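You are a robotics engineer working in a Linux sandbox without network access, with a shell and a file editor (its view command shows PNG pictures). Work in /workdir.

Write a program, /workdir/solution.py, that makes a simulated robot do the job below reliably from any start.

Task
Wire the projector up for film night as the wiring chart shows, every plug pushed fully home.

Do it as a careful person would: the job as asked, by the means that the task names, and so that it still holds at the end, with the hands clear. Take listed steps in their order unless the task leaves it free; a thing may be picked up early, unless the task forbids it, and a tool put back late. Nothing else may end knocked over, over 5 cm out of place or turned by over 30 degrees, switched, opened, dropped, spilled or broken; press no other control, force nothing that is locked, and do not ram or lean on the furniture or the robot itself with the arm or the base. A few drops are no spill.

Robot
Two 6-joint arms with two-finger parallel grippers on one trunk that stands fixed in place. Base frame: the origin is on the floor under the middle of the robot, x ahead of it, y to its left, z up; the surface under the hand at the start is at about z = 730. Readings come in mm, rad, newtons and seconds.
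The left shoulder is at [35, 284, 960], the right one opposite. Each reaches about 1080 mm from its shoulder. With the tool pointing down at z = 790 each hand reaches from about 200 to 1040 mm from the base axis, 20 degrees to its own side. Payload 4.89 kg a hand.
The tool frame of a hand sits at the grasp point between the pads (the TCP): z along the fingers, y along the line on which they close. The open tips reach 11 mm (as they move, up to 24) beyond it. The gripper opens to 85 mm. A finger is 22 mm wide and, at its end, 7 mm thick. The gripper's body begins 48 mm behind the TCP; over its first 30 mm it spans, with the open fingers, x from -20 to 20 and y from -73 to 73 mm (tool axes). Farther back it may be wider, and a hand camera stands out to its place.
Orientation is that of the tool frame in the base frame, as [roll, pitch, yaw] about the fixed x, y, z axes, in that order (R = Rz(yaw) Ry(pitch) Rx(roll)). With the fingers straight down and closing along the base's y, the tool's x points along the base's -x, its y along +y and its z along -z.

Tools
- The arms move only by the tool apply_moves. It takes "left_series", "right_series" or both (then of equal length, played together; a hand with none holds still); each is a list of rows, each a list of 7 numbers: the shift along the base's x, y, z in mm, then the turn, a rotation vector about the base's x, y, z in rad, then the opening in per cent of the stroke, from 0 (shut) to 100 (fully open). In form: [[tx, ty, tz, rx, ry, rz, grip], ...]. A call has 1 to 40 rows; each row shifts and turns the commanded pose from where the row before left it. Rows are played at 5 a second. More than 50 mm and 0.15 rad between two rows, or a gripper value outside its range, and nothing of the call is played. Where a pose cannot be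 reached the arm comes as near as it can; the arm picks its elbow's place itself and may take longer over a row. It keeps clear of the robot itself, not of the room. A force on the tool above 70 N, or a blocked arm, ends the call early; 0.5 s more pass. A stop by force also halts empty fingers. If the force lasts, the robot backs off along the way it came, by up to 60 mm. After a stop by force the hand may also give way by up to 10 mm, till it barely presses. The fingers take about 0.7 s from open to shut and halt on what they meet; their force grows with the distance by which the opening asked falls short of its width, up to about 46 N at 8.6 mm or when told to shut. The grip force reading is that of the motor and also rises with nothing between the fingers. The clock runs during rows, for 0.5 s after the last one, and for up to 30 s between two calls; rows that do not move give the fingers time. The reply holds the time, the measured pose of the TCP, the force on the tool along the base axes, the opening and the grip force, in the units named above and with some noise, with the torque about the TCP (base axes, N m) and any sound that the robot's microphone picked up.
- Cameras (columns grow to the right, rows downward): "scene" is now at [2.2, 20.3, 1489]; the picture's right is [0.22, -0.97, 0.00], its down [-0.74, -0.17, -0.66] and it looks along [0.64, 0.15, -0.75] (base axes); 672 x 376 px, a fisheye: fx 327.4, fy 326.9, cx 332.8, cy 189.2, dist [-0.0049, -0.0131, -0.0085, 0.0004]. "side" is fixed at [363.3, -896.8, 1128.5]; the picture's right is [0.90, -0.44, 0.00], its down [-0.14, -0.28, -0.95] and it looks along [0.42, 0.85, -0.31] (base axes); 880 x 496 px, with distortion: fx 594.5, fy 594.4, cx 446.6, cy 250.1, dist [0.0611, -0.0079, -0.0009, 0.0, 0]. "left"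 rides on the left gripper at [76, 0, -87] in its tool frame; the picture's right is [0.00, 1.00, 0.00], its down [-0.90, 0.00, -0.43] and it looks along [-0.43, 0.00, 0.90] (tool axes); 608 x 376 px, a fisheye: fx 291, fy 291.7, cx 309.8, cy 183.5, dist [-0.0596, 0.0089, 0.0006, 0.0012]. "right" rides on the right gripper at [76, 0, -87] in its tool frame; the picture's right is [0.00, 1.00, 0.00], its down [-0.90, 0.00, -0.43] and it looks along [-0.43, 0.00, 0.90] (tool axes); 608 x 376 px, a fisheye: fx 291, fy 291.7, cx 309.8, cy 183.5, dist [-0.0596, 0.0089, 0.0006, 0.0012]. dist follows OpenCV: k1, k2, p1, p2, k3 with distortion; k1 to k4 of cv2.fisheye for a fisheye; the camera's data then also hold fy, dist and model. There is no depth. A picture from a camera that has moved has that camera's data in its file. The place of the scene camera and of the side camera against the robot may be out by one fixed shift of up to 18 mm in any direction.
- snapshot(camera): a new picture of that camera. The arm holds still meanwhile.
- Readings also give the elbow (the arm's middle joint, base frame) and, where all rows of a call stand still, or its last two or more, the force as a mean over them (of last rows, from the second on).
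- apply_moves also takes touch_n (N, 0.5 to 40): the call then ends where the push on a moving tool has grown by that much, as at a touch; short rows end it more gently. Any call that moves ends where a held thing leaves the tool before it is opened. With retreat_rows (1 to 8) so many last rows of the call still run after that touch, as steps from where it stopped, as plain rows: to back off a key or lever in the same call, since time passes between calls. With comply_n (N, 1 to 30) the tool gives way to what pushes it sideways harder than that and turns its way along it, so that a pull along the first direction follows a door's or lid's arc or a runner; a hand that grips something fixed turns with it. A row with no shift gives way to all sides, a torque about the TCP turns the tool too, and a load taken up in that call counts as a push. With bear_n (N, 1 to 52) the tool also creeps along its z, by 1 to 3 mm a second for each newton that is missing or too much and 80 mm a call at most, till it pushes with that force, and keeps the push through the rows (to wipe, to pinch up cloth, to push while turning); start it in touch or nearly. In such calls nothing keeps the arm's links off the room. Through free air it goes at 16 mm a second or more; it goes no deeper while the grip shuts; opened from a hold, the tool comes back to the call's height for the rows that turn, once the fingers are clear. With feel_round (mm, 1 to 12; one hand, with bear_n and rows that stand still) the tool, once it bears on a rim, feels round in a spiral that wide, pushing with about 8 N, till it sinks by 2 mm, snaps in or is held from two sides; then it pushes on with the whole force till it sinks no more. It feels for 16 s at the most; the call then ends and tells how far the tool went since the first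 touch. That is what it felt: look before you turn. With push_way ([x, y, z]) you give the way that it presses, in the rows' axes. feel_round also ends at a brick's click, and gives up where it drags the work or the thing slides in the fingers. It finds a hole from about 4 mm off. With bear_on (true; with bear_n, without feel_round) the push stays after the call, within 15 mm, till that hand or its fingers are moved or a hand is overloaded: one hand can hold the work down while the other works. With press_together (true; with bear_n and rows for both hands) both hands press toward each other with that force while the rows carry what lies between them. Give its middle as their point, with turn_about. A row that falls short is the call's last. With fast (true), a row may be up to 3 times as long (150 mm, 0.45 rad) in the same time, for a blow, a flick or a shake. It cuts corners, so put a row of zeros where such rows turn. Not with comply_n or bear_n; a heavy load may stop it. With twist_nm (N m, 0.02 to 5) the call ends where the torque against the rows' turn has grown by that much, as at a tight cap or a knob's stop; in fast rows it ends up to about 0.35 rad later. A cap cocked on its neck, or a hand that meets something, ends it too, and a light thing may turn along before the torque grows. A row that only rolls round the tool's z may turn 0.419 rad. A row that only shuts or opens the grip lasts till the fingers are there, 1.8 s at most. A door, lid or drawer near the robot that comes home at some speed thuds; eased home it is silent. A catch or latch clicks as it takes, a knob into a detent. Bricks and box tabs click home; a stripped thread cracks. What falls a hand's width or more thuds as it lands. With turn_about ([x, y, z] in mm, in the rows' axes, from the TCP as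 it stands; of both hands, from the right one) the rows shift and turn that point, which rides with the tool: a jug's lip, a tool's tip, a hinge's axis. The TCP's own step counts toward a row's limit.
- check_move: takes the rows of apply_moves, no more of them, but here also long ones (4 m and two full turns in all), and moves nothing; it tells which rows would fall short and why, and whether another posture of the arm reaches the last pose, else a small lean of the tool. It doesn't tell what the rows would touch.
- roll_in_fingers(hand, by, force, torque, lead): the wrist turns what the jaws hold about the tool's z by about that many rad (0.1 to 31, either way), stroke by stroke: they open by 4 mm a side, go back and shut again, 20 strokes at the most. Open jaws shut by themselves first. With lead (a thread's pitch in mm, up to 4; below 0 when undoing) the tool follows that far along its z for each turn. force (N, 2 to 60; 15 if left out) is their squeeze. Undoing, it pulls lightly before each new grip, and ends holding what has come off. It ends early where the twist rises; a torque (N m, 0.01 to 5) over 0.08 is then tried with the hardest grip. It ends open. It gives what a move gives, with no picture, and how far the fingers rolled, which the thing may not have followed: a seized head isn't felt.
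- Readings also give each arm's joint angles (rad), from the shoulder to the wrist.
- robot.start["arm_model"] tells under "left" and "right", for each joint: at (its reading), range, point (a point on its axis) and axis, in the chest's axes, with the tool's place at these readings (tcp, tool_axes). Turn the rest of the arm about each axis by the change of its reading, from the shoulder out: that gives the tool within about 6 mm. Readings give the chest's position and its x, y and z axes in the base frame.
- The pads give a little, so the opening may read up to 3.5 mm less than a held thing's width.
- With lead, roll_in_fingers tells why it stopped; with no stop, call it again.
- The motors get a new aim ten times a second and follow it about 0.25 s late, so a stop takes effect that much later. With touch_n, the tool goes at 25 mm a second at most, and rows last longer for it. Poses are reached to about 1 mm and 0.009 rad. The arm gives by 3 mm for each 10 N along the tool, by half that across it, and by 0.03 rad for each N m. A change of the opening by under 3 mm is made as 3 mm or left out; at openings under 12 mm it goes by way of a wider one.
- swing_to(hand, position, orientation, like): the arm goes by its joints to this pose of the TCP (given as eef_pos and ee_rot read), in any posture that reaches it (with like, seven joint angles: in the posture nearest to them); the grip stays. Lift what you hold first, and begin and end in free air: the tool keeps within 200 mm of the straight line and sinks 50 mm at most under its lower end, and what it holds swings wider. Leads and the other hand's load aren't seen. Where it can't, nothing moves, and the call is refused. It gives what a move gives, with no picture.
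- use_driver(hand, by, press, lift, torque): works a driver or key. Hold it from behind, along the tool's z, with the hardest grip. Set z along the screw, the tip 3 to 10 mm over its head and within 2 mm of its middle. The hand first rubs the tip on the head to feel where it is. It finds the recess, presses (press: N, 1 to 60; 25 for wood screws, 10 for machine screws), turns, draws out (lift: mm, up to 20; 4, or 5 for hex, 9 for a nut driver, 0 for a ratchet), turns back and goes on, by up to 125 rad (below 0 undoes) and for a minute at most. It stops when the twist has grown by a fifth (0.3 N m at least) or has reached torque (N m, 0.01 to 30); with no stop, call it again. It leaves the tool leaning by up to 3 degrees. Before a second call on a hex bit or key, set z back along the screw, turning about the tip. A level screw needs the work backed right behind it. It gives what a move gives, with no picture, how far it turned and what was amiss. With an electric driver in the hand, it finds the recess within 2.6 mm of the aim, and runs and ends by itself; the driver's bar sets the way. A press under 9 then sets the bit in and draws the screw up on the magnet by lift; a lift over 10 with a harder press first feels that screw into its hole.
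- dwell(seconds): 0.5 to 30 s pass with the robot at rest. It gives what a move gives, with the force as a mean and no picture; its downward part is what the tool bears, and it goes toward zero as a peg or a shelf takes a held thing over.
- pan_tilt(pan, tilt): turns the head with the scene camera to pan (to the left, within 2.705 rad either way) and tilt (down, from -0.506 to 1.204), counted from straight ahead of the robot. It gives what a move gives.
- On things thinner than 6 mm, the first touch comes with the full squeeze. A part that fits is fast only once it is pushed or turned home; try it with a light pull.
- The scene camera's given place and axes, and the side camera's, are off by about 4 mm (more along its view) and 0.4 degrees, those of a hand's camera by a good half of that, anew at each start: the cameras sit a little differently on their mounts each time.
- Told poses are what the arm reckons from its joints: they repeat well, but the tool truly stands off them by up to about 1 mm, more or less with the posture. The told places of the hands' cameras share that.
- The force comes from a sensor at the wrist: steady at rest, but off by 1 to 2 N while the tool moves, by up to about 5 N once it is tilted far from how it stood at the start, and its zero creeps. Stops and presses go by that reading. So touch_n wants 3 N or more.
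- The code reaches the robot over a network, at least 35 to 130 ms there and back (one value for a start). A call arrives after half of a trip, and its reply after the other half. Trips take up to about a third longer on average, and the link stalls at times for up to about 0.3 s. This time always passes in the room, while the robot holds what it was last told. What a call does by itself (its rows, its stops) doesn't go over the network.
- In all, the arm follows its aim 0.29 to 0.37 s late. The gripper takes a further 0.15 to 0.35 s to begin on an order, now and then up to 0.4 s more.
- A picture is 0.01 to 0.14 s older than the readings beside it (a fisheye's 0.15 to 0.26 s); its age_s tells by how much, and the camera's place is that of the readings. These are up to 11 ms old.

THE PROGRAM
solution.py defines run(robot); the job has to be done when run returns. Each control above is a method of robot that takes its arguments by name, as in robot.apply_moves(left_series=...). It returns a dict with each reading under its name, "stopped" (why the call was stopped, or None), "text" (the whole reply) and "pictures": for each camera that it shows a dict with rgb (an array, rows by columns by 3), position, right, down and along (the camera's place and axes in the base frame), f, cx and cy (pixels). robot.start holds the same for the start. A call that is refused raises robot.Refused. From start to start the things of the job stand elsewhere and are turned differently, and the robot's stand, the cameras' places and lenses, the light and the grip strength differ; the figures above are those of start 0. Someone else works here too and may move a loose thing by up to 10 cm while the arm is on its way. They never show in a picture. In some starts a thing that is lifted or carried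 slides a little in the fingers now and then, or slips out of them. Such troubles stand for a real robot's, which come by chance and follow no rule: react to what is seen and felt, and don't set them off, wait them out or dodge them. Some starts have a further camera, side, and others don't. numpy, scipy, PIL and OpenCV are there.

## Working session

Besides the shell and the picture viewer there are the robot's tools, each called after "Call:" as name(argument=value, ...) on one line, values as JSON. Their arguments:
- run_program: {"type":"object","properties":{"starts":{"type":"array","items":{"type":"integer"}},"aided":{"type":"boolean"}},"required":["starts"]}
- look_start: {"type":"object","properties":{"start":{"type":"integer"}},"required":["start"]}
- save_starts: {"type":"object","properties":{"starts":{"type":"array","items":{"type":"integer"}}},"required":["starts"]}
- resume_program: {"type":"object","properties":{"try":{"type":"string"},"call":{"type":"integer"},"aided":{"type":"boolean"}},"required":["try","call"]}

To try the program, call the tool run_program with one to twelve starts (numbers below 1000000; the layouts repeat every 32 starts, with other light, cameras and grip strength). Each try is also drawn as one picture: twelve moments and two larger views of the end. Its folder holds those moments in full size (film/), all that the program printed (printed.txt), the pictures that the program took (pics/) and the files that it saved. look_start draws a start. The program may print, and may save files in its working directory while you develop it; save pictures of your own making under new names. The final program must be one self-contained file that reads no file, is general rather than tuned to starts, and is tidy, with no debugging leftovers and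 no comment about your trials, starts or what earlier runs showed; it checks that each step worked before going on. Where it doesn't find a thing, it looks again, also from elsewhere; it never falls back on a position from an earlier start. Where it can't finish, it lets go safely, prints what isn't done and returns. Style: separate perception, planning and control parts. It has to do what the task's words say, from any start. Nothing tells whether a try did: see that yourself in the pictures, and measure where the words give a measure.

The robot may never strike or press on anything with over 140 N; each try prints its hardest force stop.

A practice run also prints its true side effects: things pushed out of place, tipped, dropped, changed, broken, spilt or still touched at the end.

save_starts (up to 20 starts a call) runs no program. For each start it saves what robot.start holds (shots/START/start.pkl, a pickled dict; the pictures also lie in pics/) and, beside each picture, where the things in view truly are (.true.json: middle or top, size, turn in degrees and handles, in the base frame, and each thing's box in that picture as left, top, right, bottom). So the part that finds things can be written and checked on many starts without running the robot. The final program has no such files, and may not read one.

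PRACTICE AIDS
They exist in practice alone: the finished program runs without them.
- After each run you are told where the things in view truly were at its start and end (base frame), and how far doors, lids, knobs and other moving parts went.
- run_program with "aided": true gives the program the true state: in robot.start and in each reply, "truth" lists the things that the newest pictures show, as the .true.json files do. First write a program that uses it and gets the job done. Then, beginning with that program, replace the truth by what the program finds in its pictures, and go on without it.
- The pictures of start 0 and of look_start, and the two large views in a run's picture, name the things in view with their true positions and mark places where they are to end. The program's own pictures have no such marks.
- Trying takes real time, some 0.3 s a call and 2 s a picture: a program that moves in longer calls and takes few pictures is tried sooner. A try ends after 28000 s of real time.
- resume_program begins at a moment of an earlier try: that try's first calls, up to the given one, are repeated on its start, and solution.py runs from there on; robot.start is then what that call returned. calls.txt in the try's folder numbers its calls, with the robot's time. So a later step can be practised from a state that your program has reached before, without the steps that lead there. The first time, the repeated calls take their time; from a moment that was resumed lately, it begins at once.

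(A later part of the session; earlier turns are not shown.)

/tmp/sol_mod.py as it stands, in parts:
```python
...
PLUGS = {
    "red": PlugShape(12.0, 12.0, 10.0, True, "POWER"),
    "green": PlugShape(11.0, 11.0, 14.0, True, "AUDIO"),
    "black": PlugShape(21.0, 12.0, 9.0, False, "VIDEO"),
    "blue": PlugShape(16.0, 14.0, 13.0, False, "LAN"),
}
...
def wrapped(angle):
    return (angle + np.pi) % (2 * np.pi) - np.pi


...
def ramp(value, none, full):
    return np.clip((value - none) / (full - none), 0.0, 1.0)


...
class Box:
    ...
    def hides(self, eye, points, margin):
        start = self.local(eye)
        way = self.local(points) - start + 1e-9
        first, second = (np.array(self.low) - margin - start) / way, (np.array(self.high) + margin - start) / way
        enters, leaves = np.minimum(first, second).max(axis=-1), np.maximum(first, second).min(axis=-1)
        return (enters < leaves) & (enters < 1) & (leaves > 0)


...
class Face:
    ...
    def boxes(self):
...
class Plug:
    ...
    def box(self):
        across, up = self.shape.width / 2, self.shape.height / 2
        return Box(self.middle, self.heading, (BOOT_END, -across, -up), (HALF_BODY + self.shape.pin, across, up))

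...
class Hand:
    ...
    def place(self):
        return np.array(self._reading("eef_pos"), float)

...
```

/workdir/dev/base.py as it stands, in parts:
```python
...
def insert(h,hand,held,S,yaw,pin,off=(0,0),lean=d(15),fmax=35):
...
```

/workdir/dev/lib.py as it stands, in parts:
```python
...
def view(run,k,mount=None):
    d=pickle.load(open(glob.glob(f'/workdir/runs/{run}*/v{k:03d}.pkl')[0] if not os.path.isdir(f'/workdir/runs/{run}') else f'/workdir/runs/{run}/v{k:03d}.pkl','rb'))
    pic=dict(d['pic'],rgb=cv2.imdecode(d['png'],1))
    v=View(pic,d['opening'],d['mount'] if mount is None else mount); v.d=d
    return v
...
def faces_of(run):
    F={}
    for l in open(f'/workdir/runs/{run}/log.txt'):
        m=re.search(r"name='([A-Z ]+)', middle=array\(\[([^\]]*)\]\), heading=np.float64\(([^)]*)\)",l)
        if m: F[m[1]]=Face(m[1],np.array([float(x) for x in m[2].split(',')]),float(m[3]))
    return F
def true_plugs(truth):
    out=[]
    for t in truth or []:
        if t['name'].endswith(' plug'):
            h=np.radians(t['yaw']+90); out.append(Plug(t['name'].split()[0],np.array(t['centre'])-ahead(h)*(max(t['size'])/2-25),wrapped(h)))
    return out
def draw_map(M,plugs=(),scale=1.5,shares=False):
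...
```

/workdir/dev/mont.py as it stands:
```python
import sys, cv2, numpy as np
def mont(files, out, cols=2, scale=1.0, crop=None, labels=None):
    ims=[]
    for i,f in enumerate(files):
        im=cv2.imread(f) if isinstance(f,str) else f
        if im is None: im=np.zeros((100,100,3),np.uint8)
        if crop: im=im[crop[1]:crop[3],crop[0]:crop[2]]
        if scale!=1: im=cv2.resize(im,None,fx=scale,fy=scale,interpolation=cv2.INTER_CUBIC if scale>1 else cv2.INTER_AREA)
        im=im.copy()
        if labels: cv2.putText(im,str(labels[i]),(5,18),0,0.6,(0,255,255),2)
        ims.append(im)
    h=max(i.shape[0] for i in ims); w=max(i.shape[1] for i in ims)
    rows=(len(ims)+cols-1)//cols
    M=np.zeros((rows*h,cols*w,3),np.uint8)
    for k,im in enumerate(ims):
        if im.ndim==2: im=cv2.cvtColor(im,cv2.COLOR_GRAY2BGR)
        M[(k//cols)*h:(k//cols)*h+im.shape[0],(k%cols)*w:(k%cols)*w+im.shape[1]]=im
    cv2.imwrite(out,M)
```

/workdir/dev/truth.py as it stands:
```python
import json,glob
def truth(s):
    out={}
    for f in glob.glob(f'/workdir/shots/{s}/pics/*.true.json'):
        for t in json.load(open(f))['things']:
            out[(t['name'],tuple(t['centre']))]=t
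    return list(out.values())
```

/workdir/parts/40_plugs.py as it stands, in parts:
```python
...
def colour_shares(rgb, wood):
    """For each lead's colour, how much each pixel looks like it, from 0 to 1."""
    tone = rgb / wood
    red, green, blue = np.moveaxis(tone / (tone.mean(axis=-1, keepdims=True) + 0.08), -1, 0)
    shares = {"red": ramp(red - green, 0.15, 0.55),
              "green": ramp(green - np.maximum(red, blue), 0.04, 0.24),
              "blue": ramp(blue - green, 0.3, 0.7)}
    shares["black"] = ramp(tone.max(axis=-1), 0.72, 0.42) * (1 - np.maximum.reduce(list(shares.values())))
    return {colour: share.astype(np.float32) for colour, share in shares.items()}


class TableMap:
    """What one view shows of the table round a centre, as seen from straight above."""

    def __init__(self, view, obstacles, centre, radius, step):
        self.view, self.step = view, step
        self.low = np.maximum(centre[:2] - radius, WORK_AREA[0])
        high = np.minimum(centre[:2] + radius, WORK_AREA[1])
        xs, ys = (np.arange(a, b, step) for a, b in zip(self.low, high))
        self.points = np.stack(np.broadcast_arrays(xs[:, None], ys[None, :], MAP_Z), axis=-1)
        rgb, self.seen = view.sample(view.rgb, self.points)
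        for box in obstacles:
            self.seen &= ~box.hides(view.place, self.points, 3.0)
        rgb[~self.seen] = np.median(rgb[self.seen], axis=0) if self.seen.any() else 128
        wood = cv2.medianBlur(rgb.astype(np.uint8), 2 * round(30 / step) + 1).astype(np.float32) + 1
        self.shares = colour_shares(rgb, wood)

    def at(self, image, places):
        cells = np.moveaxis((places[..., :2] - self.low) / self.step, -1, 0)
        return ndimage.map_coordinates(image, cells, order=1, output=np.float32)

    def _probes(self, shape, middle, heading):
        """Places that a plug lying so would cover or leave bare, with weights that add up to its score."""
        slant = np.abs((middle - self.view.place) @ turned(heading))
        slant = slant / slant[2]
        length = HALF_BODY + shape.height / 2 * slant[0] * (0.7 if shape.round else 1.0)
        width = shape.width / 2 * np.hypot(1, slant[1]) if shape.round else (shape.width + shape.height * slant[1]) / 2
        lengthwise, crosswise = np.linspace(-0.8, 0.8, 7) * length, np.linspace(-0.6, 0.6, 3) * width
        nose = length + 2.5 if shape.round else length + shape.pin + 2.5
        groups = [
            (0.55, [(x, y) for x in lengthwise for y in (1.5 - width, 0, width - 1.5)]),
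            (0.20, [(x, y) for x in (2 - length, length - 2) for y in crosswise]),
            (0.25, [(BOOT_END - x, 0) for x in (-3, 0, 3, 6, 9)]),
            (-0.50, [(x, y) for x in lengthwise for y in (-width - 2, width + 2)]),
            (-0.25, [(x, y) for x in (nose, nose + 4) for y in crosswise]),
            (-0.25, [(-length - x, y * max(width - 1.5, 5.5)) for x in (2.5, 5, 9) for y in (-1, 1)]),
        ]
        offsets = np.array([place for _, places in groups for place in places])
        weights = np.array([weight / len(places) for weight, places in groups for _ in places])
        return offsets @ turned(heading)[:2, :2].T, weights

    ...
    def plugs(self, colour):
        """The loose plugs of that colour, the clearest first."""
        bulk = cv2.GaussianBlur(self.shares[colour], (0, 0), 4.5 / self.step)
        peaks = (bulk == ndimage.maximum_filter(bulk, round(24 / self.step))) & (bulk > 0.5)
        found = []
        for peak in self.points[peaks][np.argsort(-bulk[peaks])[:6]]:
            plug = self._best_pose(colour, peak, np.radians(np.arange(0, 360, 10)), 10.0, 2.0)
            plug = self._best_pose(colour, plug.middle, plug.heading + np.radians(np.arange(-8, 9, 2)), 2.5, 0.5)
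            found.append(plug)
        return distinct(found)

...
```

View /workdir/view/a.png

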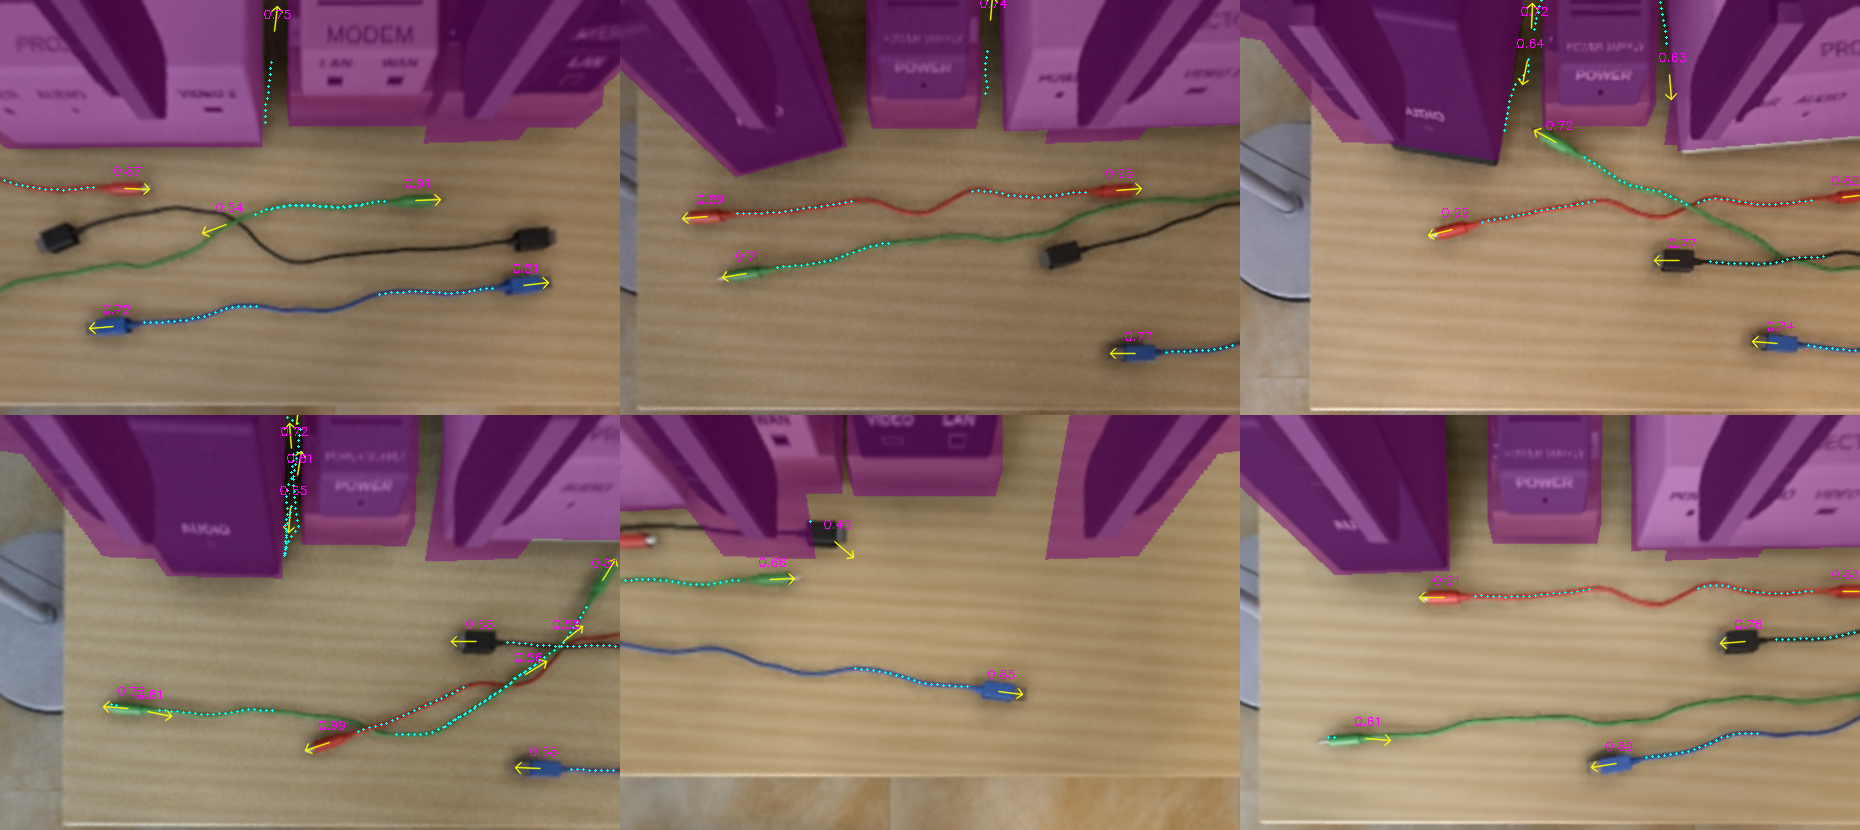

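```bash
cd /workdir; python - <<'E'
s=open('parts/40_plugs.py').read()
a=s.index('    tone = rgb / wood'); b=s.index('class TableMap')
s=s[:a]+'''    tone = rgb / wood
    red, green, blue = np.moveaxis(tone / (tone.mean(axis=-1, keepdims=True) + 0.08), -1, 0)
    hues = {"red": ramp(red - green, 0.1, 0.4),
            "green": ramp(green - np.maximum(red, blue), 0.02, 0.14),
            "blue": ramp(blue - green, 0.25, 0.5)}
    hues["black"] = 1 - np.maximum.reduce(list(hues.values()))
    covers = {"red": ramp(tone[..., 1], 0.9, 0.4), "green": ramp(tone[..., 0], 0.9, 0.42),
              "blue": ramp(tone[..., 0], 0.85, 0.38), "black": ramp(tone.max(axis=-1), 0.72, 0.4)}
    return {colour: (hues[colour] * covers[colour]).astype(np.float32) for colour in PLUGS}


'''+s[b:]
s=s.replace('''    def __init__(self, view, obstacles, centre, radius, step):''','''    def __init__(self, view, faces, seated, centre, radius, step):''')
s=s.replace('''        for box in obstacles:
            self.seen &= ~box.hides(view.place, self.points, 3.0)
''','''        for box in [box for face in faces for box in face.boxes()] + [plug.box() for plug in seated]:
            self.seen &= ~box.hides(view.place, self.points, 4.0)
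        self.seen &= self.points[..., 0] < max(face.middle[0] for face in faces) + 10
''')
open('parts/40_plugs.py','w').write(s)
E
cat > /tmp/t1.py <<'E'
import sys,time; sys.path.insert(0,'/workdir/dev')
from lib import *
errs={c:[] for c in PLUGS}
for s in (1,3,5,8,11,19,21,23,26,28,30,31):
  F=list(faces_of(f'008_start{s}').values())
  for k in (0,1):
    v=view(f'008_start{s}',k); t0=time.time()
    M=TableMap(v,F,[],np.array([780,v.place[1],0]),310,1.25)
    T=true_plugs(v.d['truth'])
    for c in PLUGS:
        P=M.plugs(c); used=set()
        for t in T:
            if t.colour!=c: continue
            near=[i for i,p in enumerate(P) if np.linalg.norm(p.middle-t.middle)<14]
            if near:
                p=P[near[0]]; used.add(near[0]); d=(p.middle-t.middle)@t.axes; errs[c].append([d[0],d[1],np.degrees(wrapped(p.heading-t.heading)),p.score])
                if abs(errs[c][-1][2])>12 or p.score<0.6: print(s,k,c,'odd',t.middle,np.array(errs[c][-1]))
            elif abs(t.middle[1]-v.place[1])<270: print(s,k,c,'missed',t.middle,'seen',M.at(M.seen.astype(np.float32),t.middle[None]))
        for i,p in enumerate(P):
            if i not in used: print(s,k,c,'false',p.middle,round(p.score,2))
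print(time.time()-t0)
for c in errs: e=np.array(errs[c]); print(c,len(e),np.median(e,0),np.median(np.abs(e-np.median(e,0)),0),e.min(0),e.max(0))
E
python /tmp/t1.py
```

```text
1 1 red missed [ 832. -134.  736.] seen [1.]
1 1 green missed [ 687.9 -274.   735. ] seen [1.]
3 1 red missed [ 810. -144.  736.] seen [1.]
5 0 red false [802.5  -92.25 736.  ] 0.76
5 0 green odd [865.   194.27 735.  ] [-4.88  6.42  2.    0.59]
5 1 red odd [ 810. -107.  736.] [-5.13  2.21 -1.    0.58]
8 0 red missed [865. 400. 736.] seen [0.]
8 0 red missed [877.  -9. 736.] seen [0.]
19 0 black odd [842.   52.5 736. ] [ 0.65 -0.5  -2.    0.49]
23 0 red odd [ 728. -109.  736.] [-4.86 -2.43 -1.    0.55]
23 0 green odd [821.83 256.01 735.  ] [-4.73  2.92  3.    0.55]
26 0 red false [790.   -32.65 736.  ] 0.59
26 1 red false [786.25 -40.25 736.  ] 0.66
28 0 green false [774.25 -56.2  735.5 ] 0.51
30 0 red missed [863. 375. 736.] seen [0.]
30 0 red odd [874. -34. 736.] [   1.15   -0.04 -178.      0.54]
30 0 black odd [896.02 267.5  736.  ] [-1.75  2.71  4.    0.48]
30 1 black odd [ 880.98 -222.5   736.  ] [  2.65   5.86 -84.     0.46]
31 1 red odd [ 825. -103.  736.] [-1.11  2.52 -1.    0.57]
0.3477776050567627
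red 21 [-1.48  0.73  0.    0.68] [2.52 1.15 1.   0.06] [ -10.54   -4.69 -178.      0.54] [1.91 5.7  3.   0.89]
green 24 [-1.13  0.85  0.    0.73] [1.84 1.49 1.   0.06] [-8.6  -4.69 -4.    0.55] [4.27 6.42 3.   0.9 ]
black 25 [0.65 1.21 0.   0.74] [2.4  2.54 2.   0.07] [ -6.96  -5.1  -84.     0.46] [5.52 5.86 5.   0.85]
blue 27 [ 1.7  -0.65  0.    0.83] [2.46 1.98 0.   0.05] [-8.05 -4.56 -3.    0.61] [8.95 3.95 2.   0.93]
```

```bash
cd /workdir; cat > /tmp/a.py <<'E'
import sys,time; sys.path.insert(0,'/workdir/dev')
from lib import *
ims=[]
for s,k,c in ((1,1,(832,-134)),(1,1,(688,-274)),(3,1,(810,-144)),(5,0,(802,-92)),(26,1,(786,-40)),(19,0,(842,52)),(5,0,(865,194)),(23,0,(822,256))):
    F=list(faces_of(f'008_start{s}').values())
    v=view(f'008_start{s}',k)
    M=TableMap(v,F,[],np.array([*c,0]),70,1.25)
    P=[p for c in PLUGS for p in M.plugs(c)]
    ims+=[draw_map(M,[],2),draw_map(M,P,2,True)]
mont(ims,'view/a.png',cols=8)
E
python /tmp/a.py
```

```text
(no output)
```

View /workdir/view/a.png

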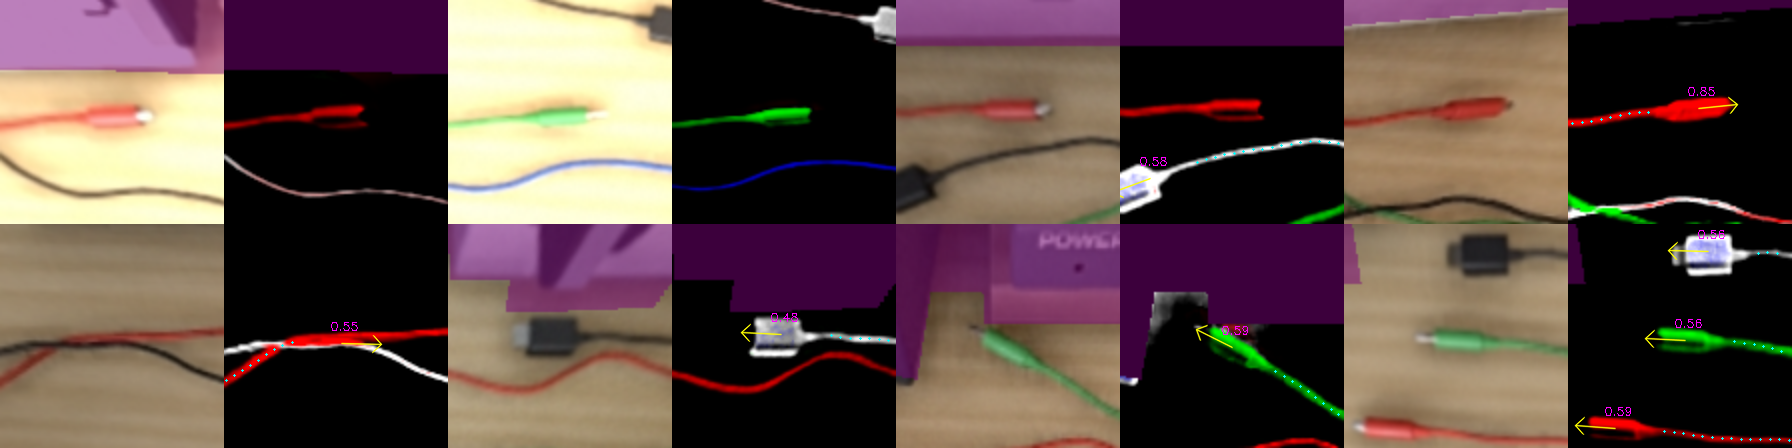

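```bash
cd /workdir; python - <<'E'
s=open('parts/40_plugs.py').read()
a=s.index('    tone = rgb / wood'); b=s.index('class TableMap')
s=s[:a]+'''    tone = rgb / wood
    red, green, blue = np.moveaxis(tone / (tone.mean(axis=-1, keepdims=True) + 0.08), -1, 0)
    hues = {"red": ramp(red - green, 0.1, 0.65),
            "green": ramp(green - np.maximum(red, blue), 0.02, 0.3),
            "blue": ramp(blue - green, 0.3, 0.75)}
    darkness = ramp(tone.min(axis=-1), 0.85, 0.4)
    shares = {colour: np.maximum(hue, ramp(hue, 0.1, 0.5) * darkness) for colour, hue in hues.items()}
    shares["black"] = ramp(tone.max(axis=-1), 0.75, 0.45) * ramp(np.maximum.reduce(list(hues.values())), 0.7, 0.3)
    return {colour: share.astype(np.float32) for colour, share in shares.items()}


'''+s[b:]
s=s.replace('''            (-0.25, [(x, y) for x in (nose, nose + 4) for y in crosswise]),
''','''            (-0.25, [(nose, y) for y in crosswise]),
            (-1.00, [(nose + 5, y) for y in np.arange(-10, 11, 2.5)]),
''')
s=s.replace("(bulk > 0.5)","(bulk > 0.4)")
open('parts/40_plugs.py','w').write(s)
E
python /tmp/t1.py
```

```text
1 0 red false [824.25 -15.85 736.  ] 0.51
1 1 red missed [ 832. -134.  736.] seen [1.]
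3 0 red false [808.25 -91.05 736.  ] 0.52
3 0 black false [721.75 361.2  736.  ] 0.48
5 0 red false [802.5  -92.25 736.  ] 0.82
5 1 black false [ 738.5 -170.7  736. ] 0.46
8 0 red missed [865. 400. 736.] seen [0.]
8 0 red missed [877.  -9. 736.] seen [0.]
11 0 green false [799.5 -87.3 735.5] 0.48
11 1 green odd [ 812.76 -148.01  735.  ] [-0.76 -1.93 -1.    0.55]
19 0 black odd [842.   52.5 736. ] [ 0.65 -0.5  -2.    0.58]
21 0 black false [721.  364.1 736. ] 0.45
21 1 black false [ 685.75 -242.6   736.  ] 0.49
23 0 green odd [821.83 256.01 735.  ] [-4.21  2.72  1.    0.57]
23 1 black false [887.  -70.1 736. ] 0.48
26 0 red false [790.  -25.9 736. ] 0.53
26 1 red false [785.25 -38.25 736.  ] 0.68
28 0 red false [779.25 -92.7  736.  ] 0.46
30 0 red missed [863. 375. 736.] seen [0.]
30 0 red odd [874. -34. 736.] [   1.14   -0.29 -178.      0.61]
30 0 black false [888.   -48.65 736.  ] 0.52
30 1 green odd [ 836.9 -175.   735. ] [-1.99 -1.54 -1.    0.58]
30 1 black odd [ 880.98 -222.5   736.  ] [  2.91   5.62 -84.     0.49]
30 1 black false [887.5 -44.6 736. ] 0.49
0.3695352077484131
red 22 [-1.    1.08  0.    0.85] [2.09 1.27 1.   0.05] [ -10.53   -4.44 -178.      0.61] [2.53 5.88 2.   0.98]
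green 25 [-1.37  0.78  0.    0.72] [2.17 1.66 1.   0.08] [-8.12 -4.73 -4.    0.55] [4.52 6.54 3.   0.94]
black 25 [0.57 1.33 0.   0.78] [2.66 2.9  1.   0.06] [ -5.94  -5.09 -84.     0.49] [5.02 5.62 5.   0.92]
blue 27 [ 1.69 -0.76  0.    0.84] [2.31 1.85 0.   0.07] [-8.34 -4.56 -3.    0.62] [9.2  3.95 2.   0.94]
```

```bash
cd /workdir; python /tmp/a.py >/dev/null; cat > /tmp/a.py <<'E'
import sys; sys.path.insert(0,'/workdir/dev')
from lib import *
from truth import truth
for s in range(32):
    T=truth(s)
    pj=[t for t in T if t['name']=='projector']; sp=[t for t in T if t['name']=='loudspeaker']
    print(s,[ (t['centre'][:2],t['yaw']) for t in pj+sp],end=' | ')
E
python /tmp/a.py; ls shots/3/pics
```

```text
0 [([916.0, 280.0], -86.0)] | 1 [] | 2 [] | 3 [] | 4 [] | 5 [([927.0, 294.0], -100.0)] | 6 [] | 7 [] | 8 [] | 9 [] | 10 [] | 11 [([918.0, 359.0], -75.0)] | 12 [] | 13 [([940.0, 366.0], -80.0)] | 14 [([935.0, -16.0], -91.0), ([911.0, 342.0], -98.0)] | 15 [([919.0, 272.0], -72.0)] | 16 [] | 17 [] | 18 [([909.0, 256.0], -82.0)] | 19 [([935.0, 355.0], -64.0)] | 20 [([938.0, 1.0], -83.0), ([929.0, 341.0], -99.0)] | 21 [([934.0, 193.0], -76.0)] | 22 [] | 23 [] | 24 [([919.0, 279.0], -88.0)] | 25 [([953.0, 352.0], -91.0)] | 26 [([929.0, 242.0], -98.0)] | 27 [([919.0, 288.0], -78.0)] | 28 [] | 29 [([910.0, 304.0], -86.0)] | 30 [] | 31 [] | 000_left.json
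000_left.png
000_left.true.json
000_right.json
000_right.png
000_right.true.json
000_scene.json
000_scene.png
000_scene.true.json
000_side.json
000_side.png
000_side.true.json
```

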